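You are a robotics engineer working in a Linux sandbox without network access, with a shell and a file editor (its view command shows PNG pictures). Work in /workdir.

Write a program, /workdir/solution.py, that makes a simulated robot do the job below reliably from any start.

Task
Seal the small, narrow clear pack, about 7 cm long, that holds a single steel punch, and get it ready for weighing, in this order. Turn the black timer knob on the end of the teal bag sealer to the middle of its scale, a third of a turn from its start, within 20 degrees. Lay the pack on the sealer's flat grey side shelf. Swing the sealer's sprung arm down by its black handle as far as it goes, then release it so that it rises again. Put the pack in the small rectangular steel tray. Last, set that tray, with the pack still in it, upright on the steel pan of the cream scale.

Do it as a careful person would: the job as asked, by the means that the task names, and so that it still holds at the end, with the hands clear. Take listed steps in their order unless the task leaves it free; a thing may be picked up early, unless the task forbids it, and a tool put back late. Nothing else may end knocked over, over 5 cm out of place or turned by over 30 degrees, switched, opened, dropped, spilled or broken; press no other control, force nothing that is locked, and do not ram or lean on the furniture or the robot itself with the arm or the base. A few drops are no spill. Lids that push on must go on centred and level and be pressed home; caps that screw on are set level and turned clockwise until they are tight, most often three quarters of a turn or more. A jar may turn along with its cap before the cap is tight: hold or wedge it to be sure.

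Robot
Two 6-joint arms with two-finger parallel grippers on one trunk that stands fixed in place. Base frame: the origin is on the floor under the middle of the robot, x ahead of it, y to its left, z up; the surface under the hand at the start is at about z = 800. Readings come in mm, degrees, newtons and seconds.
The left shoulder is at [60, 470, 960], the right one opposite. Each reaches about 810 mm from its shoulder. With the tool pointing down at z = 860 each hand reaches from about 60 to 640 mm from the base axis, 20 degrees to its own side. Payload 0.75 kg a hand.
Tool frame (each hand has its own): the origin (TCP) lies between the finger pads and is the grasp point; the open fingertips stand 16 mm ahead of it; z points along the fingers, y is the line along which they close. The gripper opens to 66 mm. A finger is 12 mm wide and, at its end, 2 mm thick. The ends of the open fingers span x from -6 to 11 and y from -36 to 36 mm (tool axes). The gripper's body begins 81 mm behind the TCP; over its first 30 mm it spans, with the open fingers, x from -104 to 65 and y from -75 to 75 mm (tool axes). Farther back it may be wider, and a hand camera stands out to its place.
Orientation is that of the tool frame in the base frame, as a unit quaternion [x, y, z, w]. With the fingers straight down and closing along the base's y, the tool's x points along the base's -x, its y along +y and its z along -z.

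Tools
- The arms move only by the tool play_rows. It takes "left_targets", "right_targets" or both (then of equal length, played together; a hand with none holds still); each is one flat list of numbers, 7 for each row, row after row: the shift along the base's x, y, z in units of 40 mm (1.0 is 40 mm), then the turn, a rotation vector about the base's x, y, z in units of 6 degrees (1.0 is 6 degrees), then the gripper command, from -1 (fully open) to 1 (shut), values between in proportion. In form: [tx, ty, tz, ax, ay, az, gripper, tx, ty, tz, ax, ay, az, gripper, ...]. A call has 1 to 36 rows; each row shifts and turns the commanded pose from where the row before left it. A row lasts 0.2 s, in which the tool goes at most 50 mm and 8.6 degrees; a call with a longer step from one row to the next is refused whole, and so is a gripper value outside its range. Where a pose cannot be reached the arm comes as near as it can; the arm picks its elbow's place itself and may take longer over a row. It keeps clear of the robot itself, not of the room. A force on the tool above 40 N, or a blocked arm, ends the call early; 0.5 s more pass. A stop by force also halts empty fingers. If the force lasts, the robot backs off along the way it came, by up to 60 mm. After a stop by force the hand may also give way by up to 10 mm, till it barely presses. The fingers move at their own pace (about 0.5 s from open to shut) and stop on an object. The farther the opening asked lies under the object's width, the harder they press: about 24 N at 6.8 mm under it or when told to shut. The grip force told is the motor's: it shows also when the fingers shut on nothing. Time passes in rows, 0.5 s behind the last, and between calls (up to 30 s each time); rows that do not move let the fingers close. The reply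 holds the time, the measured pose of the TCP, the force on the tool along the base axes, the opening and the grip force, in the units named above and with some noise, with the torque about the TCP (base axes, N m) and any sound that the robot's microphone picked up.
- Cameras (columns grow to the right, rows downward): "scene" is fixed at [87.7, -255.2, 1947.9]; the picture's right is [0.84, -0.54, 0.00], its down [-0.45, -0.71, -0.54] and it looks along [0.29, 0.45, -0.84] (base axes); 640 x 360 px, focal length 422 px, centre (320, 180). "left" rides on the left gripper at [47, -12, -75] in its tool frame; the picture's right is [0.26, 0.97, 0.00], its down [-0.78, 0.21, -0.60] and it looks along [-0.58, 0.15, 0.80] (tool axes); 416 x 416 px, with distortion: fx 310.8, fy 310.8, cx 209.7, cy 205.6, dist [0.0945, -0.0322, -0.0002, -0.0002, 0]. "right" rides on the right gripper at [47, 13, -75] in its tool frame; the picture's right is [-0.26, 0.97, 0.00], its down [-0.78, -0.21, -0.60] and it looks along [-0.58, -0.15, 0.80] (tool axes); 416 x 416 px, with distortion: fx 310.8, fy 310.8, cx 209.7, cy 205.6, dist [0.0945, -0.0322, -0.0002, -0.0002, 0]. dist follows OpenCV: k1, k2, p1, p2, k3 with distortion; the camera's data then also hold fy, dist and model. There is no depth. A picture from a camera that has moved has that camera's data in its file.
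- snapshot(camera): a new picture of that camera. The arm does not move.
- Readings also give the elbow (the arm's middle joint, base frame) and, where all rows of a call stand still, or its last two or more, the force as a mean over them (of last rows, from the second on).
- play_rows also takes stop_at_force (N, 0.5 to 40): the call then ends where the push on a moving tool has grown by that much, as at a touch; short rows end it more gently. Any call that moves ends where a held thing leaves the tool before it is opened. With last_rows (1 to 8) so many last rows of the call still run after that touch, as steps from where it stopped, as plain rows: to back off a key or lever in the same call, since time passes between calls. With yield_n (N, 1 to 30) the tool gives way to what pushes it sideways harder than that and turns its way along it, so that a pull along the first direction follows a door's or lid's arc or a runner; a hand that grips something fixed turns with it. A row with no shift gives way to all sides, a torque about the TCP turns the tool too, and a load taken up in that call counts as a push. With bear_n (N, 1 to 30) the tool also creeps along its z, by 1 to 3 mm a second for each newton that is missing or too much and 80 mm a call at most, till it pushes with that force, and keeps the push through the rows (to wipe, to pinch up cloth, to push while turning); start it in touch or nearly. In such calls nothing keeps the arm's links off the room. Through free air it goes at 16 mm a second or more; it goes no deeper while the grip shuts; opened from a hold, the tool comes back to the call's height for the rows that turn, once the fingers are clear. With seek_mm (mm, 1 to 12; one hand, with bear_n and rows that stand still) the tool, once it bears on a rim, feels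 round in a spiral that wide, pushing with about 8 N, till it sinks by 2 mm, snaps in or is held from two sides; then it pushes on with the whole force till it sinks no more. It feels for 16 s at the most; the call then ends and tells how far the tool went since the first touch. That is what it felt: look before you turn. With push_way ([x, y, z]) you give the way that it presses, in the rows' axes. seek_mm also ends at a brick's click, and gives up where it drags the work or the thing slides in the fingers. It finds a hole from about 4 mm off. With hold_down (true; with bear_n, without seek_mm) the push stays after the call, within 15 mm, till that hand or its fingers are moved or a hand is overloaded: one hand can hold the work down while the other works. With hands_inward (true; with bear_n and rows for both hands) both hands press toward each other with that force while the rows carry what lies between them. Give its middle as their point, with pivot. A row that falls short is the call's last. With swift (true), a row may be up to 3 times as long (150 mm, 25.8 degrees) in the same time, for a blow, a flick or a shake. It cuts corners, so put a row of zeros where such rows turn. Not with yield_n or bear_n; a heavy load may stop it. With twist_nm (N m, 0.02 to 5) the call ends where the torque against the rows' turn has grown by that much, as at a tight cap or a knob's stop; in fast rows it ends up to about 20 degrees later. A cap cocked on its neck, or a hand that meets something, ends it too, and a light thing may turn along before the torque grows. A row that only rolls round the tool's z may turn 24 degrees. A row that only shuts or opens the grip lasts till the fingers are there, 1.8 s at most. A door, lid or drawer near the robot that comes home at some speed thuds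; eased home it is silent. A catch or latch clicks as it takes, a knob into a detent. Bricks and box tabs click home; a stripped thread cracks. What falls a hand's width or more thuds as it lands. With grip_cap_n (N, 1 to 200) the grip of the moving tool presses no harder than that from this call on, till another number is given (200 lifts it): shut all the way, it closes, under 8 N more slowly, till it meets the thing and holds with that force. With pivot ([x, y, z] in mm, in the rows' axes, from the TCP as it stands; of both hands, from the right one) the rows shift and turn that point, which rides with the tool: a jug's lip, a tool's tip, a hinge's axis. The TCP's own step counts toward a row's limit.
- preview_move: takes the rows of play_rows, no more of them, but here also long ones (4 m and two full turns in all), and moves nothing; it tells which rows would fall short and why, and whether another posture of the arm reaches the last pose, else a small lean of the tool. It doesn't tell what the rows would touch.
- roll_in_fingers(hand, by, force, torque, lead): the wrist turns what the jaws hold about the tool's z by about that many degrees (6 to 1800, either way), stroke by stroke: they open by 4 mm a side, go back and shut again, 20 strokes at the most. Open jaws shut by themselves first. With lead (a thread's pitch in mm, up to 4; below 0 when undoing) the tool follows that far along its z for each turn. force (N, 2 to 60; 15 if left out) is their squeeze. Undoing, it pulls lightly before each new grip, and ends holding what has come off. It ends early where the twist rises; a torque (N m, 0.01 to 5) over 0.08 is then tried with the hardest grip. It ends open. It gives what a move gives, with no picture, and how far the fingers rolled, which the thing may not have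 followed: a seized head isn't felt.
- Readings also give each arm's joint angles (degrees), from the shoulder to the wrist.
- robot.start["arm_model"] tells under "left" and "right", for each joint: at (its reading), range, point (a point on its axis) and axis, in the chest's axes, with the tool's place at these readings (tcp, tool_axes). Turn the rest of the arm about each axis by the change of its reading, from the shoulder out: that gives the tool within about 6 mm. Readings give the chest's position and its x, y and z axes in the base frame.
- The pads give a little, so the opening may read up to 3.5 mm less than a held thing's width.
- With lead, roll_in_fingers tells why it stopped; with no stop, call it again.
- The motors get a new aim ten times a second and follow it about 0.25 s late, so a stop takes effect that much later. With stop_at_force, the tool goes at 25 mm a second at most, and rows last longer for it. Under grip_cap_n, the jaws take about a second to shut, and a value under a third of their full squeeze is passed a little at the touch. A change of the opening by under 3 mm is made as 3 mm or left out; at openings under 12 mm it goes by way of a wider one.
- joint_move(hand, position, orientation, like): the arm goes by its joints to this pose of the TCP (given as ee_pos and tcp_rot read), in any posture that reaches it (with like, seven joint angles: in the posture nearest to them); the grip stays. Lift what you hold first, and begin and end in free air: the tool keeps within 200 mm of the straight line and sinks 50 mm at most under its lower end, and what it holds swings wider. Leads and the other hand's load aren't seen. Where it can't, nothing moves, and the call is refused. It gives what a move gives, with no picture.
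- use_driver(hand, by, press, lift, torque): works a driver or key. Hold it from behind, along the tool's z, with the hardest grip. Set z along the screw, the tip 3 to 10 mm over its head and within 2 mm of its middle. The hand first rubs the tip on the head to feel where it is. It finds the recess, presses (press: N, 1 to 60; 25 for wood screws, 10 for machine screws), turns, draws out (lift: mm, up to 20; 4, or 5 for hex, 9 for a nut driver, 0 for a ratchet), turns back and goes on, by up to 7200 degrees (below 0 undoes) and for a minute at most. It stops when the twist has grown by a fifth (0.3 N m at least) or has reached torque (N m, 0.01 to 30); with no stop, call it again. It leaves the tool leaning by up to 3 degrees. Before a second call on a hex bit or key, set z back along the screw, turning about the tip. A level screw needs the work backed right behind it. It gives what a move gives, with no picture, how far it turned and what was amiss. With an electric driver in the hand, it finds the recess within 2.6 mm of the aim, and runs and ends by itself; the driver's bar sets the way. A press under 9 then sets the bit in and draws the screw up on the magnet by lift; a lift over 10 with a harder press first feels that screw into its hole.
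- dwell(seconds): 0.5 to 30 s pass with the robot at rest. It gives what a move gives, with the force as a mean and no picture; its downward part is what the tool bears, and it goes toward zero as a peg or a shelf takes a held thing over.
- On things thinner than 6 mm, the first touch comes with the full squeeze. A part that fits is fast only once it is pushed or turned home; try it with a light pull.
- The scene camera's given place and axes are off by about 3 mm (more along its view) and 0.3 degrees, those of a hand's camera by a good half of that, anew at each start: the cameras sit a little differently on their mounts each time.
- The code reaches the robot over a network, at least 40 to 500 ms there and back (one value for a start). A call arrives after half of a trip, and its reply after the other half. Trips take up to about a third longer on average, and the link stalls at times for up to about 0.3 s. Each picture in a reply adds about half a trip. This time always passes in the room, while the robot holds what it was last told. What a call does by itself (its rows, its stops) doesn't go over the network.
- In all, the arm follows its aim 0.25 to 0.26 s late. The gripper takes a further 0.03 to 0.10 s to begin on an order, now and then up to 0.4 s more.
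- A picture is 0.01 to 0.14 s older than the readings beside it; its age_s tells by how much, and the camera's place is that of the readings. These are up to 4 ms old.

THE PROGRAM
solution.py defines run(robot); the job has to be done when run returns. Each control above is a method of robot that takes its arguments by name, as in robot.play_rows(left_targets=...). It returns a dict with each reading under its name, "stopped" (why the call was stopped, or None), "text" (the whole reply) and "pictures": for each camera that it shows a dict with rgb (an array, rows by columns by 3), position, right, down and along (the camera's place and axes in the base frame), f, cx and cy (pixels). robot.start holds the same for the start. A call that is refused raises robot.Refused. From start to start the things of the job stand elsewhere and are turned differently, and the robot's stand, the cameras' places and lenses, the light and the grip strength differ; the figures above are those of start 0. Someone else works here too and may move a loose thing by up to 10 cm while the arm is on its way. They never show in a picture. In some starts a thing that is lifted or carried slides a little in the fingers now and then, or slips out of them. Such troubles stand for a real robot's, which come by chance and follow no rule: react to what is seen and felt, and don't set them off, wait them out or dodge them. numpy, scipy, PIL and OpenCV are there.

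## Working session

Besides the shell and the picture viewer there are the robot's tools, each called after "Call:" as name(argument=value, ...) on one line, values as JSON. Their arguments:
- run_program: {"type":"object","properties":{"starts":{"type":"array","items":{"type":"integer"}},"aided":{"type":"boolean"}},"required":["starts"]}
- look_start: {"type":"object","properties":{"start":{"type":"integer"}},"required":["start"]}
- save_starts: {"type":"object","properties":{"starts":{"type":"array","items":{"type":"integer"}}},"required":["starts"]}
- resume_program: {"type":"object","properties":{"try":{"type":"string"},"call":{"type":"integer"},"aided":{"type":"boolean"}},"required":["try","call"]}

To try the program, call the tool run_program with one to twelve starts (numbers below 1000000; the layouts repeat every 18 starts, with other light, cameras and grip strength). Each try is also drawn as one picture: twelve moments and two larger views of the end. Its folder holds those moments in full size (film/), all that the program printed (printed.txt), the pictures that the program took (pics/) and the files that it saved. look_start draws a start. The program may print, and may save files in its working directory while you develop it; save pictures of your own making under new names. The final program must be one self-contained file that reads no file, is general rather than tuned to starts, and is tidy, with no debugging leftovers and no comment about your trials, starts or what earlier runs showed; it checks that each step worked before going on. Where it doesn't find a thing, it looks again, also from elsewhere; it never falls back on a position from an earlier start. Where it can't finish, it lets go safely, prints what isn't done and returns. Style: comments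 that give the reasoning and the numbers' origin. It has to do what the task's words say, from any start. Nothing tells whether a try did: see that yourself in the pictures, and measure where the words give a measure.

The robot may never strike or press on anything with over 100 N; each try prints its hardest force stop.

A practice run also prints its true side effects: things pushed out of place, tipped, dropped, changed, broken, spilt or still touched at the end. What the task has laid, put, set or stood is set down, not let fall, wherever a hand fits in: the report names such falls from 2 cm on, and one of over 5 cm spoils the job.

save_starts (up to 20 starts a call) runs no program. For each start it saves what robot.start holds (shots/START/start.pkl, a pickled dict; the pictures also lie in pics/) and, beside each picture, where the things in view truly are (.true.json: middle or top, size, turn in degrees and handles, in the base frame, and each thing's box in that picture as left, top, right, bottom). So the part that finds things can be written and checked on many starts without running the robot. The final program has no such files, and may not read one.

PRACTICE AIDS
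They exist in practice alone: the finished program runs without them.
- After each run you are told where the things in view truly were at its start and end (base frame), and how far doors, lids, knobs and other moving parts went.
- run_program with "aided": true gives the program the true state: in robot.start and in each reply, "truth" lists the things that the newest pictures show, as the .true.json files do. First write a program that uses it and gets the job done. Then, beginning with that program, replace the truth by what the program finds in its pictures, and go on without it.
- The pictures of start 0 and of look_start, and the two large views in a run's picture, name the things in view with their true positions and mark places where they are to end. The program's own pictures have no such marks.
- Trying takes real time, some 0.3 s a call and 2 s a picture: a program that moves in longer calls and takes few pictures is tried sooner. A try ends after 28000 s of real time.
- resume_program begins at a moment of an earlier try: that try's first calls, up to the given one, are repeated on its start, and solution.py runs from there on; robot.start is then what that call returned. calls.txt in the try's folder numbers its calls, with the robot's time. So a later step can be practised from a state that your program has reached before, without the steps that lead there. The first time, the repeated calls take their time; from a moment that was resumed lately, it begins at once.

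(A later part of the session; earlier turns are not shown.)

```bash
cd /workdir && cat dev/spy.py dev/digest.py dev/ed.py dev/show.py; python3 dev/digest.py 014
```

```text
import pickle,traceback,time,sys
np.set_printoptions(suppress=True,precision=1,linewidth=250)
LOG=[];CALLS=[];JOB=[];OUT=[]
import builtins,io
def print(*a):
    b=io.StringIO();builtins.print(*a,file=b);t=b.getvalue();OUT.append(t)
    if not(t[0].isdigit() or t[0]==' '): builtins.print(t[:1500],end='')
def chain(n=3):
    fr=sys._getframe(2);who=[]
    while fr and len(who)<n:
        if fr.f_code.co_name not in('play','send','<listcomp>','view','scene','w','follow','works','do','close_views','gets_to','<genexpr>'): who.append(fr.f_code.co_name)
        fr=fr.f_back
    return who
class Spy:
    def __init__(s,r): s.r=r;s.start=r.start;s.Refused=r.Refused;s.last=r.start;s.truth={t['name']:t for t in r.start.get('truth',[])};s.n=0
    def __getattr__(s,name):
        def f(**kw):
            r=getattr(s.r,name)(**kw);s.n+=1;who=chain()
            for t in r.get('truth') or []:
                o=s.truth.get(t['name']);s.truth[t['name']]=t
                if o and 'centre' in t and np.linalg.norm(np.subtract(t['centre'],o['centre']))>6 and t['name']!='sealer arm': print('   MOVED',t['name'],o['centre'],'->',t['centre'],t.get('yaw'),t.get('tilt'))
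            if name=='snapshot':
                j=JOB[0];info={n:(p.origin.copy(),p.yaw) for n,p in j.poses.items()}
                for a in j.arms.values():
                    if a.cargo: info['grip']=(a.cargo.name,a.grip.origin.copy(),a.grip.axes.copy())
                c=kw['camera'];LOG.append(dict(tag=who[0],cam=c,pic=r['pictures'][c],read={k:v for k,v in s.last.items() if k not in('pictures','truth')},truth=list(s.truth.values()),info=info));print(s.n,'snap',len(LOG)-1,c,'<'.join(who));return r
            h=kw.get('hand') or ('left' if 'left_targets' in kw else 'right')
            d=np.array(r[h+'_ee_pos'])-s.last[h+'_ee_pos'];s.last=r
            c=np.reshape(kw[h+'_targets'],(-1,7))[:,:3].sum(0)*40 if name=='play_rows' else np.array(kw['position'])-r[h+'_ee_pos'] if 'position' in kw else ''
            CALLS.append((s.n,name,h,kw,{k:v for k,v in r.items() if k not in('pictures','truth')},who))
            print(f"{s.n} {r['clock']:.1f} {h[0]} {name[:4]} {'<'.join(who[:2])}",np.array(r[h+'_ee_pos']),'cmd',c,'got',d,'f',np.array(r[h+'_wrist_force']).round(),'w',r[h+'_grip_width'],np.delete(r[h+'_joint angles'],2).round() if name=='joint_move' else '',(r['stopped'] or '')[:200],*[l for l in r['text'].split('\n') if 'hear' in l or 'short' in l or 'reach' in l])
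            return r
        return f
def fs(p): return None if p is None else f'{p.origin.round(1)} {p.yaw:.0f}'
def tr(n):
    t=JOB[0].robot.truth.get({'pack':'wrapped punch','tray':'small parts tray'}[n]);return t and f"true {t['centre']} {t.get('yaw')} tilt {t.get('tilt')}"
def hook(owner,name,say):
    g=globals();f=g[name] if owner is None else getattr(owner,name)
    def w(*a,**k):
        r=f(*a,**k)
        try: print('   >',name,say(r,*a))
        except Exception as e: print('   > hook',name,e)
        return r
    if owner is None: g[name]=w
    else: setattr(owner,name,w)
hook(None,'find_dial',lambda r,*a:f"{fs(r[0].pose)} tilt {r[0].tilt} sup {r[0].support:.2f} ptr {r[1]} true {JOB[0].robot.truth.get('sealing time dial',{}).get('now',0)-120}")
hook(None,'find_sealer',lambda r,*a:fs(r))
hook(None,'find_scale',lambda r,*a:fs(r))
hook(None,'find_handle',lambda r,v,s:s.local(r.origin))
hook(None,'find_tray_close',lambda r,*a:(r and f'{fs(r.pose)} tilt {r.tilt} sup {r.support:.2f}',tr('tray')))
hook(None,'find_packs_close',lambda r,*a:([f'{x:.2f} {fs(p)}' for x,p in r[:2]],tr('pack')))
hook(None,'find_punch_end',lambda r,*a:(r[0],round(r[1],2)))
hook(Job,'spot',lambda r,j,c,v:(c.name,[fs(p) for p in r[:3]],tr(c.name)))
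hook(Job,'seek',lambda r,j,c,g:f"{c.name} {r.hand} cost {r.cost:.1f} lean {lean(r.tool):.0f} grip {lean(r.grip):.0f} roll {np.degrees(np.arcsin(r.tool.axes[2,1])):.0f} {'' if r.goals is g else 'STOPOVER'}")
hook(Job,'tray_has_moved',lambda r,j,*a:(r,fs(j.poses['tray'])))
hook(Arm,'lower',lambda r,*a:f'early {r:.1f}')
hook(Job,'put',lambda r,j,*a:{n:fs(j.poses[n]) for n in('pack','tray')})
_run=run;_init=Job.__init__
def __init(s,r): _init(s,r);JOB.append(s)
Job.__init__=__init
def run(robot):
    try: _run(Spy(robot))
    except Exception: print(traceback.format_exc())
    finally: open('spy.txt','w').write(''.join(OUT));pickle.dump(LOG,open('log.pkl','wb'));pickle.dump(CALLS,open('calls.pkl','wb'))
import sys,glob,re,os
for pat in sys.argv[1:]:
  for r in sorted(glob.glob(f'runs/{pat}*')):
    f=r+'/spy.txt' if os.path.exists(r+'/spy.txt') else r+'/printed.txt'
    L=open(f).read().split('\n');o=[];last=''
    for i,l in enumerate(L):
        if l[:1].isdigit(): last=l
        if l and not l[0].isdigit() and l[0]!=' ': o.append('\n  !!'+last.split()[0]+' '+l[:110]+'\n  ' if not l.startswith('All') else 'OK')
        elif '> find_dial' in l: o.append('d'+re.search(r'sup (\S+)',l)[1][1:])
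        elif '> find_punch_end' in l: m=re.search(r'\[(.*?),(.*?)\].*\(([\d.-]+)\)',l);o.append(f'pe({float(m[1]):.0f},{float(m[2]):.0f},{m[3]})')
        elif '> lower early' in l: o.append('e%.0f'%float(l.split()[-1]))
        elif '> seek' in l: w=l.split();o.append(f'[{w[2][0]}{w[3][0]} c{w[5]} l{w[7]}/{w[9]}'+(f' r{w[11]}' if w[11] not in('0','-0') else '')+(' STOP' if 'STOP' in l else '')+']')
        elif '> find_tray_close' in l: m=re.search(r'sup ([\d.]+)',l);o.append('T'+(m[1][1:] if m else '-'))
        elif '> find_packs_close' in l: o.append('P'+'/'.join(re.findall(r"'(\d\.\d\d) ",l)))
        elif '> tray_has_moved' in l: o.append('moved='+l.split()[2].strip('(,'))
        elif '> find_handle' in l: o.append('h'+l.split('find_handle')[1].replace(' ',''))
        elif 'MOVED' in l and not re.search(r'w (\d|1\d|2\d|3[01])\.\d',L[min(k for k in range(i,len(L)) if L[k][:1].isdigit() or k==len(L)-1)]): o.append('\n  '+last.split()[0]+l+'\n  ')
    print(r[5:],' '.join(o))
def sub(path, old, new):
    s=open(path).read()
    assert s.count(old)==1, (path, s.count(old), old[:70])
    open(path,'w').write(s.replace(old,new))
def cut(path, a, b, new):
    s=open(path).read();i=s.index(a);j=s.index(b,i) if b else len(s)
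    open(path,'w').write(s[:i]+new+s[j:])
A,B,C,D,E,F,G=['/workdir/src/'+n+'.py' for n in('a_head','b_arm_model','c_view','d_finders','e_planning','f_arm','g_job')]
import sys;sys.path.insert(0,'/workdir/dev')
from util import *
ims=[]
for a in sys.argv[1:]:
    r,idx=a.split(':');L=pickle.load(open(glob.glob(f'runs/{r.replace("_","_start")}')[0]+'/log.pkl','rb'))
    ims+=[lab(L[int(i)]['pic']['rgb'],f"{r} {i} {L[int(i)]['tag']}") for i in idx.split(',')]
mont(ims,min(4,len(ims)),'pics/p0.png')
014_start1001 d.96 d.97 d.96 d.99 d.99 d.95 d.99 P1.28/0.45 [pr c1.1 l30/30] e2 pe(4,-8,0.54) e-1 P1.30/0.48 h[0.6.0.] P1.34/0.58 [pr c0.6 l30/30] P1.33/0.43 [pr c0.6 l30/30] T.97 P0.02 P1.35/0.55 [pr c0.5 l30/30] e-0 pe(4,-10,0.48) T.94 moved=False e2 T.98 P0.86/0.17 [tr c0.2 l30/30] T.96 P1.47/0.24 [tr c1.1 l30/30] e1 e7 T.96 P1.25/0.12 OK
014_start10085 d.94 d.93 d.99 d.95 d.94 d.99 d.95 P1.30/0.37 [pl c2.2 l25/25] e2 pe(0,-11,0.63) e0 P1.27/0.56 h[-0.-9.50.] P1.46/0.04 [pr c2.1 l45/30] P1.42/0.69 [pr c2.2 l45/30] T.98 P0.07 P1.41/0.69 [pr c2.3 l50/35] e8 pe(-6,0,0.63) T- T.99 moved=False e-0 T.98 P1.12/0.07 [tr c0.8 l35/35] T.97 P1.16 [tr c0.6 l40/40] e-2 
  !!161 weigh: the tray slipped out of the fingers
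   T- T- T- T- T- T- T- T- 
  !!208 weigh: the tray is not to be found where a hand can take it
   T- T- T- T- T- T- 
  !!249 weigh: the tray is not to be found where a hand can take it
   T- T- T- T- T- T- 
  !!288 weigh: the tray is not to be found where a hand can take it
   T- T- T- T- T- T- 
  !!328 weigh: the tray is not to be found where a hand can take it
   T- T- 
  !!353 weigh: it found no way there; nothing moved
   
  !!363 Not done: set the tray on the scale
  
014_start11093 d.99 d.97 d.99 d.98 d.99 d.00 d.00 P1.25/0.26 [pl c2.3 l25/25] e2 pe(0,-11,0.58) e1 P1.46/0.26 h[-0.-4.50.] P1.45 [pr c1.9 l50/35] P1.43/0.69 [pr c2.2 l50/35] T.98 P0.03 P1.36/0.70 [pr c1.8 l50/35] e8 pe(-4,2,0.5) T.80 moved=False e-0 T.98 P1.13 [tr c0.9 l35/35] T.97 P1.10/0.04 [tr c0.6 l40/40] e-2 e3 T.96 P1.04/0.33 OK
014_start12109 d.99 d.99 d.97 d.99 d.99 d.96 d.99 P1.22/0.72 [pl c0.3 l20/20] e3 pe(0,-6,0.56) e1 P1.37/0.57 h[0.-0.50.] P1.39/0.58 [pl c0.0 l15/15] P1.39/0.51 [pl c0.0 l15/15] T.00 P0.08/0.03 P1.40/0.53 [pl c0.0 l15/15] e2 pe(6,2,0.55) T.99 moved=False e1 T.98 P1.32/0.15 [tl c1.6 l35/35] T.97 P1.31/0.14 [tl c1.6 l35/35] e-1 e-1 T.98 P1.32/0.09 OK
014_start2003 d.94 d.92 d.98 d.93 d.94 d.99 d.94 P1.29/0.40 [pl c2.4 l25/25] e2 pe(0,-13,0.54) e1 P1.48/0.71 h[0.-13.50.] P1.45/0.26 [pr c2.3 l50/35] P1.41/0.66 [pr c2.2 l50/35] T.96 P P1.41/0.39 [pr c2.1 l50/35] e8 pe(-2,3,0.64) T- T- moved=False e-0 T.96 P1.09/0.20 [tr c0.7 l35/35] T.94 P1.13 [tr c0.6 l40/40] e-2 e4 T.96 P0.98 OK
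014_start3017 d.96 d.99 d.94 d.99 d.99 d.97 d.98 T.97 P0.19/0.01 P1.29/0.45 [pr c1.0 l30/30] e1 pe(6,-10,0.57) e2 e-1 P1.29/0.39 h[0.11.0.] P1.36/0.49 [pr c0.3 l30/30] P1.36/0.25 [pr c0.3 l30/30] T.00 P P1.34/0.51 [pr c0.3 l30/30] e-0 pe(2,-2,0.42) T- T.98 moved=False e1 T.96 P0.72/0.04 [tr c1.0 l30/30] T.99 P1.43/0.17 [tr c0.8 l30/30] e1 e2 T.96 P1.10 OK
014_start4021 d.99 d.98 d.99 d.97 d.97 d.99 d.96 P1.28/0.14 [pr c5.5 l35/50] e5 pe(2,7,0.53) e-7 P1.38/0.69 h[-0.-13.0.] P1.39/0.61 [pr c1.4 l50/35] P1.37/0.53 [pr c1.4 l50/35] T.95 P0.03/0.02 P1.35/0.56 [pr c1.4 l50/35] e-6 pe(10,14,0.57) e-5 pe(-2,2,0.51) T- T- moved=False e14 
  !!160 fill_tray: the pack came down on the tray's rim
   
  !!160 put_back: there is no way to carry the pack
   P0.11/0.05 P0.13/0.11 P0.13/0.07 P P0.67/0.57 [pl c0.2 l20/20 STOP] e1 pe(6,-25,0.37) e-7 pe(6,-24,0.32) 
  !!232 fill_tray: the fingers missed the pack
   P0.64/0.60 P0.62/0.55 P0.68/0.56 [pl c0.2 l20/20 STOP] e2 pe(6,-22,0.36) e2 pe(12,-19,0.35) 
  !!285 fill_tray: the left hand met nothing where it came down
   P0.61/0.46 P0.82/0.47 [pl c0.1 l15/15 STOP] e1 pe(-4,10,0.19) 
  !!309 fill_tray: the fingers missed the pack
   P0.41/0.10 P0.34/0.01 P0.67/0.60 [pl c0.2 l20/20 STOP] e1 pe(6,-26,0.37) e-4 pe(4,-24,0.31) 
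  !!355 fill_tray: the fingers missed the pack
   P0.26/0.04 P0.02/0.01 P0.68/0.57 [pl c0.3 l20/20 STOP] e-0 pe(-2,9,0.26) 
  !!386 fill_tray: the fingers missed the pack
   
  !!390 Not done: put the pack in the tray; set the tray on the scale
  
014_start5039 d.98 d.96 d.99 d.95 d.98 d.00 d.99 P1.05/0.32 [pl c0.6 l10/10] e-0 pe(3,1,0.49) e0 e0 P1.51/0.66 h[0.-3.50.] P1.50/0.68 [pl c0.2 l20/20] P1.49/0.67 [pl c0.2 l20/20] T.93 P0.01 P1.47/0.67 [pl c0.4 l30/30] e-0 pe(6,-5,0.65) T- T.99 moved=False e1 T.98 P1.28/0.14 [tl c0.5 l40/40] T.99 P1.32/0.16 [tl c0.4 l40/40] e1 e9 T.98 P1.14 OK
014_start6047 d.99 d.96 d.96 d.96 d.96 d.98 d.97 P1.12/0.47 [pl c0.5 l10/10] e0 pe(8,-3,0.52) e-0 pe(2,-0,0.56) e-0 P1.26/0.60 h[0.0.50.] P1.36/0.25 [pl c0.3 l25/25] P1.30/0.61 [pl c0.2 l25/25] T.00 P P1.28/0.58 [pl c0.2 l25/25] e-0 pe(4,-6,0.56) T.99 moved=False e2 T.98 P1.45/0.20 [tl c0.4 l40/40] T.99 P1.45/0.23 [tl c0.4 l40/40] e1 e4 T.93 P1.31/0.06 OK
014_start7051 d.99 d.99 d.97 d.99 d.99 d.99 d.99 P1.08/0.61 [pl c0.5 l25/25] e4 pe(0,-3,0.59) e3 P1.34/0.62 h[-0.2.50.] P1.32/0.58 [pl c0.1 l20/20] P1.32/0.57 [pl c0.2 l20/20] T.00 P0.09/0.04 P1.34/0.57 [pl c0.1 l20/20] e3 pe(8,-1,0.59) e3 pe(2,0,0.49) T- T.89 moved=False e-0 T.99 P1.29/0.11 [tl c1.2 l35/35] T.97 P1.24/0.12 [tl c1.3 l35/35] e-1 e-1 T.97 P1.37/0.07 OK
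014_start8069 d.96 d.96 d.98 d.95 d.94 d.99 d.97 P1.30/0.30 [pl c2.3 l20/20] e2 pe(2,-9,0.58) e2 P1.50/0.70 h[-0.-10.50.] P1.42/0.40 [pr c2.4 l50/35] P1.43/0.61 [pr c2.8 l50/35] T.96 P0.01 P1.46/0.73 [pr c2.9 l50/35] e8 pe(-10,-4,0.64) e8 pe(-2,-2,0.56) T.80 moved=False e-1 T.97 P1.20/0.22 [tr c0.7 l30/30] T.99 P1.20/0.33 [tr c1.1 l30/30] e0 e6 T.97 P1.19/0.55 OK
014_start9077 d.96 d.94 d.98 d.94 d.96 d.98 d.96 d.99 d.86 d.95 P1.29/0.32 [pl c2.2 l25/25] e2 pe(2,-11,0.6) e1 P1.51/0.70 h[-0.-4.50.] P1.47/0.42 [pr c2.0 l50/35] P1.49/0.66 [pr c1.9 l50/35] T.00 P P1.47/0.66 [pr c2.3 l45/30] e7 pe(-9,4,0.47) e7 pe(3,-2,0.55) T- T.97 moved=False e0 T.96 P1.21/0.20 [tr c0.7 l30/30] T.93 P1.21/0.09 [tr c0.6 l40/40] e-2 e3 T.91 P1.17/0.24 OK
```

```bash
cd /workdir && ls runs/014_start10085 && awk '$1+0>=140 && $1+0<=170 || (p && /^ /) {print; p=1; next} {p=0}' runs/014_start10085/spy.txt | cut -c1-330
```

```text
calls.pkl
calls.txt
film
film.png
log.pkl
pics
printed.txt
solution.py
spy.txt
140 207.3 r play open<put [ 313.8 -211.3  820.7] cmd [0. 0. 0.] got [ 0.  -0.2  0.1] f [-1.  0. -0.] w 30.0  
141 209.1 r play reach<put [ 311.9 -211.5  869. ] cmd [ 4.1  3.7 62.3] got [-1.9 -0.2 48.3] f [ -2.   1. -11.] w 30.2  
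   > put {'pack': '[ 316.6 -207.1  804. ] 72', 'tray': '[ 316.6 -207.1  800. ] 72'}
142 210.4 r play open<watch_tray [ 312.5 -211.7  869.6] cmd [0. 0. 0.] got [ 0.6 -0.2  0.6] f [ 0.  0. -9.] w 65.9  
143 212.1 r join go<watch_tray [ 274.8 -270.7  895.4] cmd [ 0.4 -1.   6.2] got [-37.7 -59.   25.8] f [11.  8. -5.] w 65.9 [ 32. -13. 142.  29.  35. -61.] 
144 snap 22 right watch_tray<seek<fill_tray
   > find_tray_close ('[ 315.  -207.7  798. ] 71 tilt [-0.2 -1.5  0.6] sup 0.98', None)
   > find_packs_close (['1.12 [ 321.9 -211.5  802.8] 72', '0.07 [ 321.7 -251.5  802.8] 97'], None)
   > seek tray right cost 0.8 lean 35 grip 35 roll 0 
145 216.1 r join go<watch_tray [ 288.2 -289.   882.3] cmd [ 0.4 -1.1 -1.2] got [ 13.4 -18.3 -13.1] f [1. 1. 7.] w 65.9 [ 21. -11. 148.  56.  32. -97.] 
146 snap 23 right watch_tray<seek<prepare
   > find_tray_close ('[ 313.  -208.2  796.4] 73 tilt [-0.7 -0.2 -0.7] sup 0.97', None)
   > find_packs_close (['1.16 [ 320.9 -214.8  799.5] 72'], None)
   > seek tray right cost 0.6 lean 40 grip 40 roll 0 
147 219.9 r join go<take [ 277.6 -202.6  860.5] cmd [3.1 3.6 2.9] got [-10.6  86.4 -21.8] f [-6. -7.  4.] w 65.9 [  39.    0.  145.   90.   21. -118.] 
148 220.9 r play open<take [ 278.5 -201.5  860.9] cmd [0. 0. 0.] got [0.9 1.1 0.4] f [-7. -5.  4.] w 23.9  
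149 222.1 r play lower<take [ 277.3 -202.8  845.4] cmd [ -4.9  -2.9 -19.2] got [ -1.2  -1.3 -15.5] f [1. 2. 6.] w 23.9  
150 223.2 r play lower<take [ 276.3 -202.3  832. ] cmd [ -0.4   0.5 -12.9] got [ -1.    0.5 -13.4] f [1. 1. 8.] w 23.9  
151 224.0 r play press_down<lower [ 275.6 -202.3  828.9] cmd [ 0.  0. -3.] got [-0.7  0.  -3.1] f [0. 2. 7.] w 23.9  
152 224.8 r play press_down<lower [ 275.6 -202.   825.6] cmd [ 0.  0. -3.] got [ 0.   0.3 -3.3] f [-0.  2.  7.] w 23.9  
153 225.7 r play press_down<lower [ 276.1 -202.1  823.2] cmd [ 0.  0. -3.] got [ 0.5 -0.1 -2.4] f [2. 2. 6.] w 23.9  
154 226.6 r play press_down<lower [ 276.1 -202.3  819.6] cmd [ 0.  0. -3.] got [ 0.  -0.2 -3.6] f [ 0. -0.  7.] w 23.9  
155 227.3 r play press_down<lower [ 276.7 -201.2  818.7] cmd [ 0.  0. -3.] got [ 0.6  1.1 -0.9] f [-0. -2. 11.] w 23.9  
156 228.1 r play press_down<lower [ 277.7 -200.1  818.2] cmd [ 0.  0. -3.] got [ 1.   1.1 -0.5] f [-3. -4. 16.] w 23.7  
157 228.9 r play lower<take [ 275.6 -200.7  819. ] cmd [0.  0.  7.6] got [-2.1 -0.6  0.8] f [ 1. -0. -2.] w 24.4  
   > lower early -1.9
158 229.9 r play shut<take [ 274.9 -200.8  819.4] cmd [0. 0. 0.] got [-0.7 -0.1  0.4] f [-0.  1.  0.] w 2.3  
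159 230.7 r play shut<take [ 274.9 -200.8  819.4] cmd [0. 0. 0.] got [0. 0. 0.] f [ 0.  0. -1.] w 2.3  
160 232.0 r play reach<take [ 275.8 -203.5  853.9] cmd [ 8.2  2.5 49.2] got [ 0.9 -2.7 34.5] f [  0.   0. -10.] w 2.3  
161 234.2 r play reach<put [ 274.2 -203.5  928.9] cmd [-5.  -1.1 72. ] got [-1.6  0.  75. ] f [-3. -3. -2.] w 0.0  stopped in row 5 (right hand): the held thing left the tool; the commanded pose is now the measured one heard: thud
162 235.8 r join go<park [ 332.7 -291.7 1033.8] cmd [ 1.2 -0.6 14.1] got [ 58.5 -88.2 104.9] f [ 2.  1. -9.] w 0.0 [ 20. -16. 116.  24.  68. -36.] 
163 237.3 r join go<park [ 304.9 -469.8 1154.6] cmd [-4.4 -1.7 10.3] got [ -27.8 -178.1  120.8] f [ 2.  2. -9.] w 0.0 [  0. -19.  91.  -0. 108.  -0.] 
164 snap 24 scene views<survey<<lambda>
   > find_sealer [322.  202.7 800. ] 0
   > find_scale [608. -92. 800.] 0
   > spot ('tray', [], None)
165 241.5 l join go<views [ 245.8  625.9 1156.5] cmd [-2.4 -0.1  2.9] got [-54.6 155.9  -0.2] f [3. 1. 3.] w 0.0 [-40. -19.  91.  -0. 108.  -0.] 
166 243.0 r join go<views [ 248.3 -626.9 1157.2] cmd [-3.6  2.2  6.4] got [ -55.9 -156.3    0.4] f [ 8. -6.  8.] w 0.0 [-40. -19.  91.   0. 108.   0.] 
167 snap 25 scene views<survey<<lambda>
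   > spot ('tray', [], None)
168 246.2 r join go<park [ 305.1 -471.8 1155.8] cmd [-4.3  1.6  5.1] got [ 56.8 155.1  -1.4] f [ 6. -1.  3.] w 0.0 [ -0. -19.  91.  -0. 108.   0.] 
169 247.3 l play open<views [ 244.8  626.3 1156.1] cmd [0. 0. 0.] got [ 0.   0.  -0.1] f [ 1. -2.  1.] w 65.9  
170 249.0 l join go<views [ 304.   459.9 1155.4] cmd [ 1.4 -1.4  3.4] got [  59.2 -166.4   -0.7] f [-7.  1. -5.] w 65.9 [  2. -19.  91.  -0. 108.   0.] 
```

```bash
cd /workdir && awk '$1+0>=108 && $1+0<=185 || (p && /^ /) {print; p=1; next} {p=0}' runs/014_start4021/spy.txt | cut -c1-260
```

```text
108 160.9 r join go<watch_tray [ 399.5 -140.6  915.9] cmd [-0.4 -1.2 19.1] got [ -75.9 -183.5  -41.7] f [14. 15. -2.] w 66.1 [46. 25. 82. -5. 71. 80.] 
109 snap 17 right watch_tray<seek_room<fill_tray
   > find_tray_close ('[ 433.5 -196.8  789.7] 145 tilt [-0.7 -6.8 -0.1] sup 0.95', None)
   > find_packs_close (['0.03 [ 441.1 -202.9  799.5] -55', '0.02 [ 478.4 -166.8  799.5] -65'], None)
110 164.6 r join go<watch_pack [477.5  44.5 957.5] cmd [ 1.3  4.  12.7] got [ 78.  185.1  41.6] f [-16. -23.  -3.] w 66.1 [53. 44. 48. -9. 54. 16.] 
111 snap 18 right watch_pack<seek<prepare
   > find_packs_close (['1.35 [523.1  83.8 875. ] 40', '0.56 [546.2 116.2 875. ] 75'], None)
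   > seek pack right cost 1.4 lean 50 grip 35 roll 0 
112 166.2 r join go<take [515.8  78.1 930.9] cmd [ 2.7 -0.7  6.6] got [ 38.3  33.6 -26.6] f [4. 6. 7.] w 66.1 [ 53.  50.  50. -18.  33.  24.] 
113 167.1 r play open<take [516.   78.1 930.7] cmd [0. 0. 0.] got [ 0.2  0.  -0.2] f [4. 5. 6.] w 66.1  
114 168.3 r play lower<take [517.3  78.7 914.9] cmd [  0.5   0.2 -16.8] got [  1.3   0.6 -15.8] f [4. 7. 6.] w 66.1  
115 169.5 r play lower<take [515.9  76.8 897.5] cmd [ -0.9  -0.6 -16.4] got [ -1.4  -1.9 -17.4] f [5. 6. 5.] w 66.1  
116 170.3 r play press_down<lower [515.2  77.3 894.6] cmd [ 0.  0. -3.] got [-0.7  0.5 -2.9] f [4. 7. 5.] w 66.1  
117 171.1 r play press_down<lower [515.4  77.  892.5] cmd [ 0.  0. -3.] got [ 0.2 -0.3 -2.1] f [4. 6. 6.] w 66.1  
118 171.9 r play press_down<lower [516.   76.8 888.9] cmd [ 0.  0. -3.] got [ 0.6 -0.2 -3.6] f [5. 6. 6.] w 66.1  
119 172.7 r play press_down<lower [516.1  76.8 886. ] cmd [ 0.  0. -3.] got [ 0.1  0.  -2.9] f [4. 7. 6.] w 66.1  
120 173.5 r play press_down<lower [516.4  77.2 884.7] cmd [ 0.  0. -3.] got [ 0.3  0.4 -1.3] f [5. 6. 6.] w 66.1  
121 174.5 r play press_down<lower [516.8  77.8 884.4] cmd [ 0.  0. -3.] got [ 0.4  0.6 -0.3] f [2. 4. 6.] w 66.1  
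122 175.3 r play press_down<lower [517.2  78.3 884.4] cmd [ 0.  0. -3.] got [0.4 0.5 0. ] f [2. 7. 8.] w 66.1  
123 176.1 r play lower<take [516.7  78.  884.2] cmd [ 0.   0.  10.5] got [-0.5 -0.3 -0.2] f [3. 4. 3.] w 66.1  
   > lower early -5.5
124 snap 19 right punch_offset<take<fill_tray
   > find_punch_end (array([10.5, 13.6]), np.float64(0.57))
125 177.6 r play take<fill_tray [515.8  76.  903. ] cmd [ 1.4  2.1 54.1] got [-0.9 -2.  18.8] f [-4. -4. -9.] w 66.1  
126 178.7 r play reach<take [515.6  93.8 911.7] cmd [ -4.   19.1 -22.8] got [-0.2 17.8  8.7] f [-19. -27.  -0.] w 66.1  
127 179.5 r play lower<take [515.4  95.4 913.3] cmd [0.4 1.2 2.2] got [-0.2  1.6  1.6] f [-14. -22.   2.] w 66.1  
128 180.7 r play lower<take [515.3  95.8 902.3] cmd [  2.3  -4.6 -18.9] got [ -0.1   0.4 -11. ] f [4. 8. 6.] w 66.1  
129 181.5 r play press_down<lower [516.1  94.9 898.3] cmd [ 0.  0. -3.] got [ 0.8 -0.9 -4. ] f [2. 4. 6.] w 66.1  
130 182.3 r play press_down<lower [516.4  95.2 895.7] cmd [ 0.  0. -3.] got [ 0.3  0.3 -2.6] f [5. 8. 6.] w 66.1  
131 183.1 r play press_down<lower [515.9  94.5 892.4] cmd [ 0.  0. -3.] got [-0.5 -0.7 -3.3] f [5. 8. 6.] w 66.1  
132 183.9 r play press_down<lower [516.2  94.5 890.3] cmd [ 0.  0. -3.] got [ 0.3  0.  -2.1] f [5. 7. 6.] w 66.1  
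133 184.7 r play press_down<lower [516.4  94.4 886.4] cmd [ 0.  0. -3.] got [ 0.2 -0.1 -3.9] f [5. 7. 5.] w 66.1  
134 185.5 r play press_down<lower [516.6  94.5 884.7] cmd [ 0.  0. -3.] got [ 0.2  0.1 -1.7] f [3. 7. 7.] w 66.1  
135 186.3 r play press_down<lower [517.1  94.9 884.6] cmd [ 0.  0. -3.] got [ 0.5  0.4 -0.1] f [ 7. 10.  7.] w 66.1  
136 187.1 r play press_down<lower [517.4  95.5 884.7] cmd [ 0.  0. -3.] got [0.3 0.6 0.1] f [-2. -2.  7.] w 66.1  
137 187.9 r play press_down<lower [517.9  96.  884.6] cmd [ 0.  0. -3.] got [ 0.5  0.5 -0.1] f [ 8. 11.  9.] w 66.1  
138 188.8 r play lower<take [517.3  95.4 884.5] cmd [ 0.   0.  13.2] got [-0.6 -0.6 -0.1] f [-7. -8.  3.] w 66.1  
   > lower early -5.3
139 snap 20 right punch_offset<take<fill_tray
   > find_punch_end (array([-1.5,  2.4]), np.float64(0.51))
140 193.3 r play shut<take [517.4  94.3 884.6] cmd [0. 0. 0.] got [ 0.1 -1.1  0.1] f [-5. -7.  2.] w 14.3  
141 194.1 r play shut<take [517.3  94.3 884.6] cmd [0. 0. 0.] got [-0.1  0.   0. ] f [-5. -6.  2.] w 14.3  
142 195.5 r play reach<take [515.5  93.9 919.8] cmd [-2.6  3.3 74.3] got [-1.8 -0.4 35.2] f [ -3.  -4. -10.] w 14.0  
143 198.0 r play reach<tray_has_moved [441.5 -28.9 918.8] cmd [ -74.8 -125.7  -23.5] got [ -74.  -122.8   -1. ] f [12. 18. -5.] w 14.0  
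144 200.4 r play reach<tray_has_moved [ 366.5 -151.4  919.1] cmd [ -73.7 -125.1   -9.9] got [ -75.  -122.5    0.3] f [ 9. 15. -3.] w 14.0  
145 201.7 r play reach<tray_has_moved [ 366.9 -151.1  883.7] cmd [  0.6   1.4 -50.3] got [  0.4   0.3 -35.4] f [2. 4. 5.] w 14.0  
146 snap 21 right tray_has_moved<fill_tray<<lambda>
   > find_tray_close (None, None)
147 204.7 r play reach<tray_has_moved [ 365.3 -151.9  927.3] cmd [ 1.5  2.9 64. ] got [-1.6 -0.8 43.6] f [ -3.  -2. -10.] w 14.0  
148 205.9 r play reach<tray_has_moved [ 317.5 -167.   928.7] cmd [-53.9 -18.5  -7. ] got [-47.8 -15.1   1.4] f [ 8. 13. -3.] w 14.0  
149 207.3 r play reach<tray_has_moved [ 266.1 -182.6  928.4] cmd [-50.6 -16.4  -2.6] got [-51.4 -15.6  -0.3] f [ 6. 14. -3.] w 14.0  
150 snap 22 right tray_has_moved<fill_tray<<lambda>
   > find_tray_close (None, None)
151 snap 23 scene tray_has_moved<fill_tray<<lambda>
   > spot ('tray', ['[ 446.  -171.5  800. ] 148'], None)
   > tray_has_moved (False, '[ 433.5 -196.8  800. ] 145')
152 211.8 r play reach<put [ 347.1 -188.6  926.7] cmd [87.2 -1.3 -6.7] got [81.  -6.  -1.7] f [ -8. -12.  -1.] w 14.0  
153 213.4 r play reach<put [ 428.4 -194.2  926.6] cmd [82.2 -7.   1.4] got [81.3 -5.6 -0.1] f [-11. -12.   0.] w 14.0  
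154 214.8 r play reach<put [ 430.2 -193.3  860.3] cmd [ -2.4  -2.7 -71.4] got [  1.8   0.9 -66.3] f [3. 4. 4.] w 14.0  
155 216.0 r play lower<put [ 429.8 -194.3  844.1] cmd [ -0.8  -0.6 -16.7] got [ -0.4  -1.  -16.2] f [4. 6. 4.] w 14.0  
156 217.7 r play lower<put [ 431.7 -192.5  835.3] cmd [ -0.    0.9 -12.7] got [ 1.9  1.8 -8.8] f [4. 6. 8.] w 11.5  
157 218.5 r play press_down<lower [ 432.  -192.3  834.4] cmd [ 0.  0. -3.] got [ 0.3  0.2 -0.9] f [-1. -1. 10.] w 11.2  
158 219.3 r play press_down<lower [ 432.2 -191.8  834. ] cmd [ 0.  0. -3.] got [ 0.2  0.5 -0.4] f [-4. -5. 13.] w 11.2  
159 220.2 r play lower<put [ 431.6 -192.6  833.6] cmd [0.  0.  7.7] got [-0.6 -0.8 -0.4] f [2. 1. 4.] w 11.2  
   > lower early 13.5
160 221.8 r play reach<put [ 428.1 -194.6  872.7] cmd [ 3.4  3.9 60.3] got [-3.5 -2.  39.1] f [-3. -3. -9.] w 11.5  
161 222.6 r play press_down<set_down [ 428.2 -194.5  873.2] cmd [ 0.  0. -3.] got [0.1 0.1 0.5] f [-2. -1. -7.] w 11.5  
162 223.4 r play press_down<set_down [ 428.9 -193.7  873.4] cmd [ 0.  0. -3.] got [0.7 0.8 0.2] f [-2. -0. -4.] w 11.5  
163 224.2 r play press_down<set_down [ 429.8 -192.8  873.4] cmd [ 0.  0. -3.] got [0.9 0.9 0. ] f [ 2.  4. -1.] w 11.5  
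164 225.0 r play press_down<set_down [ 430.8 -191.6  873.5] cmd [ 0.  0. -3.] got [1.  1.2 0.1] f [2. 3. 1.] w 11.5  
165 225.8 r play press_down<set_down [ 431.5 -190.6  873.7] cmd [ 0.  0. -3.] got [0.7 1.  0.2] f [2. 2. 2.] w 11.5  
166 226.6 r play press_down<set_down [ 432.5 -189.6  873.9] cmd [ 0.  0. -3.] got [1.  1.  0.2] f [3. 5. 4.] w 11.5  
167 227.4 r play press_down<set_down [ 432.8 -189.4  872.2] cmd [ 0.  0. -3.] got [ 0.3  0.2 -1.7] f [2. 5. 6.] w 11.5  
168 228.2 r play press_down<set_down [ 433.  -189.2  869.2] cmd [ 0.  0. -3.] got [ 0.2  0.2 -3. ] f [2. 5. 5.] w 11.5  
169 229.1 r play press_down<set_down [ 433.  -189.1  866.5] cmd [ 0.  0. -3.] got [ 0.   0.1 -2.7] f [2. 4. 5.] w 11.5  
170 229.9 r play press_down<set_down [ 433.  -189.6  863. ] cmd [ 0.  0. -3.] got [ 0.  -0.5 -3.5] f [3. 4. 6.] w 11.5  
171 230.7 r play press_down<set_down [ 433.2 -189.3  860.3] cmd [ 0.  0. -3.] got [ 0.2  0.3 -2.7] f [2. 4. 6.] w 11.5  
172 231.5 r play press_down<set_down [ 432.7 -190.1  857.1] cmd [ 0.  0. -3.] got [-0.5 -0.8 -3.2] f [1. 4. 5.] w 11.5  
173 232.3 r play press_down<set_down [ 432.9 -189.7  854.6] cmd [ 0.  0. -3.] got [ 0.2  0.4 -2.5] f [2. 5. 5.] w 11.5  
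174 233.1 r play press_down<set_down [ 433.  -190.   850.2] cmd [ 0.  0. -3.] got [ 0.1 -0.3 -4.4] f [0. 2. 5.] w 11.5  
175 233.9 r play press_down<set_down [ 433.3 -189.7  848.2] cmd [ 0.  0. -3.] got [ 0.3  0.3 -2. ] f [2. 5. 5.] w 11.5  
176 234.7 r play press_down<set_down [ 432.9 -189.8  844.9] cmd [ 0.  0. -3.] got [-0.4 -0.1 -3.3] f [3. 4. 5.] w 11.5  
177 235.5 r play press_down<set_down [ 433.1 -190.   842.1] cmd [ 0.  0. -3.] got [ 0.2 -0.2 -2.8] f [2. 4. 4.] w 11.5  
178 236.3 r play press_down<set_down [ 433.  -190.1  838.3] cmd [ 0.  0. -3.] got [-0.1 -0.1 -3.8] f [1. 3. 3.] w 11.5  
179 237.2 r play press_down<set_down [ 433.3 -189.9  835.9] cmd [ 0.  0. -3.] got [ 0.3  0.2 -2.4] f [2. 4. 6.] w 11.5  
180 238.0 r play press_down<set_down [ 433.5 -189.8  833.3] cmd [ 0.  0. -3.] got [ 0.2  0.1 -2.6] f [4. 5. 6.] w 11.5  
181 238.8 r play press_down<set_down [ 433.5 -189.9  830.7] cmd [ 0.  0. -3.] got [ 0.  -0.1 -2.6] f [3. 6. 5.] w 11.5  
182 239.6 r play press_down<set_down [ 433.7 -189.9  828.4] cmd [ 0.  0. -3.] got [ 0.2  0.  -2.3] f [2. 4. 6.] w 11.5  
183 240.4 r play press_down<set_down [ 434.3 -189.5  827.9] cmd [ 0.  0. -3.] got [ 0.6  0.4 -0.5] f [-0.  2.  9.] w 11.5  
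184 241.6 r play open<back_off [ 435.5 -188.1  827.9] cmd [0. 0. 0.] got [1.2 1.4 0. ] f [2. 4. 8.] w 29.4  
185 243.4 r play reach<back_off [ 422.6 -180.6  878. ] cmd [-8.5 15.3 73.4] got [-12.9   7.5  50.1] f [-1. -4. -9.] w 29.7  
```

```bash
cd /workdir && python3 dev/show.py 014_4021:17,19,20,21,22,23,24,25 && cat runs/014_start4021/printed.txt | tail -30; awk '$1+0>=186 && $1+0<=215 || (p && /^ /) {print; p=1; next} {p=0}' runs/014_start4021/spy.txt | cut -c1-260
```

```text
fill_tray: the pack came down on the tray's rim
put_back: there is no way to carry the pack
fill_tray: the fingers missed the pack
fill_tray: the left hand met nothing where it came down
fill_tray: the fingers missed the pack
fill_tray: the fingers missed the pack
fill_tray: the fingers missed the pack
Not done: put the pack in the tray; set the tray on the scale
186 244.9 r join go<park [ 423.5 -366.4 1029.8] cmd [-0.1 -1.4 16.3] got [   0.9 -185.8  151.8] f [-1. -0. -9.] w 29.7 [ 26.   4.  94. -20.  84.  56.] 
187 246.5 r join go<park [ 304.1 -469.2 1155.5] cmd [-3.6 -0.6  9.4] got [-119.4 -102.8  125.7] f [ -0.   1. -10.] w 29.7 [  0. -19.  91.  -0. 108.   0.] 
188 snap 24 scene views<survey<<lambda>
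   > find_sealer [374.8 208.4 800. ] 0
   > find_scale [664. -96. 800.] 0
   > spot ('tray', ['[ 442.9 -181.3  800. ] 148', '[ 267.3 -229.1  800. ] 48'], None)
   > spot ('pack', ['[318.1 285.2 800. ] 68', '[339. 305. 800.] 0', '[ 225. -305.  800.] 0'], None)
189 snap 25 scene views<survey<fill_tray
   > find_sealer [374.6 209.6 800. ] -0
   > find_scale [664. -96. 800.] 0
   > spot ('tray', ['[ 442.9 -181.3  800. ] 148', '[ 267.3 -229.1  800. ] 48'], None)
   > spot ('pack', ['[474.6 121.5 875. ] 90', '[317.3 283.3 800. ] 68', '[339. 305. 800.] 0'], None)
190 255.8 r play open<watch_pack [ 303.7 -470.3 1158.3] cmd [0. 0. 0.] got [-0.4 -1.1  2.8] f [ 4.  1. -2.] w 65.5  
191 258.1 r join go<watch_pack [480.1  38.6 949.2] cmd [ 1.7  4.2 12.3] got [ 176.4  508.9 -209.1] f [-16. -20.  -2.] w 65.5 [53. 43. 51. -9. 52. 16.] 
192 snap 26 right watch_pack<seek<prepare
   > find_packs_close (['0.11 [555.8 118.4 875. ] 80', '0.05 [539.5  99.3 875. ] 20'], None)
193 259.5 r join go<watch_pack [449.6  91.9 957.9] cmd [-0.5  1.6  6. ] got [-30.5  53.3   8.7] f [3. 7. 7.] w 65.5 [ 59.  44.  53. -20.  42.  29.] 
194 snap 27 right watch_pack<seek<prepare
   > find_packs_close (['0.13 [499.8 131.4 875. ] 80', '0.11 [551.5 128.8 875. ] 70'], None)
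195 261.9 r join go<park [ 304.9 -469.5 1157. ] cmd [-5.8 -0.3  3.9] got [-144.7 -561.4  199.1] f [11.  1.  9.] w 65.5 [  0. -19.  91.   0. 108.  -0.] 
196 snap 28 scene views<guesses<seek
   > spot ('pack', ['[474.6 121.5 875. ] 90', '[317.3 283.3 800. ] 68', '[597.3 194.9 875. ] 150'], None)
197 265.8 r join go<watch_pack [439.5  68.5 957.6] cmd [ 0.4  4.7 12.5] got [ 134.6  538.  -199.4] f [-18. -22.  -4.] w 65.5 [ 51.  45.  47.  16.  57. -29.] 
198 snap 29 right watch_pack<seek<prepare
   > find_packs_close (['0.13 [509.7 110.7 875. ] 85', '0.07 [446.2  91.6 875. ] 130'], None)
199 267.1 r join go<watch_pack [451.3  33.1 922.4] cmd [ 3.   1.  10.8] got [ 11.8 -35.4 -35.2] f [-22. -23.  -5.] w 65.5 [ 49.  47.  46.  12.  65. -29.] 
200 snap 30 right watch_pack<seek<prepare
   > find_packs_close ([], None)
201 270.8 r join go<park [ 304.8 -470.  1156.7] cmd [-5.7 -1.5  4.2] got [-146.5 -503.1  234.3] f [10.  1.  9.] w 65.5 [  0. -19.  91.  -0. 108.   0.] 
202 272.0 l play open<watch_pack [ 299.7  469.7 1157.3] cmd [0. 0. 0.] got [-0.4 -0.2  0.1] f [-4.  2. -6.] w 65.8  
203 273.6 l join go<watch_pack [ 351.7  386.8 1045.3] cmd [-0.  -2.5 -0.3] got [  52.   -82.9 -112. ] f [1. 1. 6.] w 65.8 [ 14. -14. 108.   3.  81. -44.] 
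204 275.0 l join go<watch_pack [335.9 303.5 935.4] cmd [-0.6 -1.6 -0.1] got [ -15.8  -83.3 -109.9] f [0. 1. 6.] w 65.8 [ 28.  -8. 124.   6.  53. -88.] 
205 276.0 l join go<watch_pack [327.4 307.9 880.4] cmd [ 0.1 -0.1 -0.2] got [ -8.5   4.4 -55. ] f [0. 1. 5.] w 65.8 [ 28.   2. 125.   6.  53. -88.] 
206 snap 31 left watch_pack<seek<prepare
   > find_packs_close (['0.67 [301.3 304.  800. ] -93', '0.57 [286.6 263.7 800. ] -148'], None)
   > seek pack left cost 0.2 lean 20 grip 20 roll 0 STOPOVER
207 277.8 l join go<take [302.4 306.5 857.5] cmd [ 2.4 -0.4  7. ] got [-25.   -1.4 -22.9] f [10. -5. -4.] w 65.8 [ 21.  -1. 137.  29.  41. -94.] 
208 278.6 l play open<take [302.2 306.4 857.4] cmd [0. 0. 0.] got [-0.2 -0.1 -0.1] f [10. -6. -3.] w 65.8  
209 279.8 l play lower<take [301.4 306.9 841.1] cmd [ -3.    0.1 -23.6] got [ -0.8   0.5 -16.3] f [2. 0. 6.] w 65.8  
210 281.0 l play lower<take [301.4 306.8 827.8] cmd [ -0.1  -0.1 -13.2] got [  0.   -0.1 -13.3] f [2. 0. 6.] w 65.8  
211 281.8 l play press_down<lower [301.7 306.8 824.7] cmd [ 0.  0. -3.] got [ 0.3  0.  -3.1] f [2. 0. 7.] w 65.8  
212 282.6 l play press_down<lower [302.  306.5 821.6] cmd [ 0.  0. -3.] got [ 0.3 -0.3 -3.1] f [3. 1. 7.] w 65.8  
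213 283.4 l play press_down<lower [301.3 306.8 819.3] cmd [ 0.  0. -3.] got [-0.7  0.3 -2.3] f [2. 0. 5.] w 65.8  
214 284.2 l play press_down<lower [301.8 306.6 818.2] cmd [ 0.  0. -3.] got [ 0.5 -0.2 -1.1] f [-3.  5. 18.] w 64.8  
215 285.0 l play press_down<lower [302.2 306.7 818. ] cmd [ 0.  0. -3.] got [ 0.4  0.1 -0.2] f [-5.  9. 26.] w 64.0  
```

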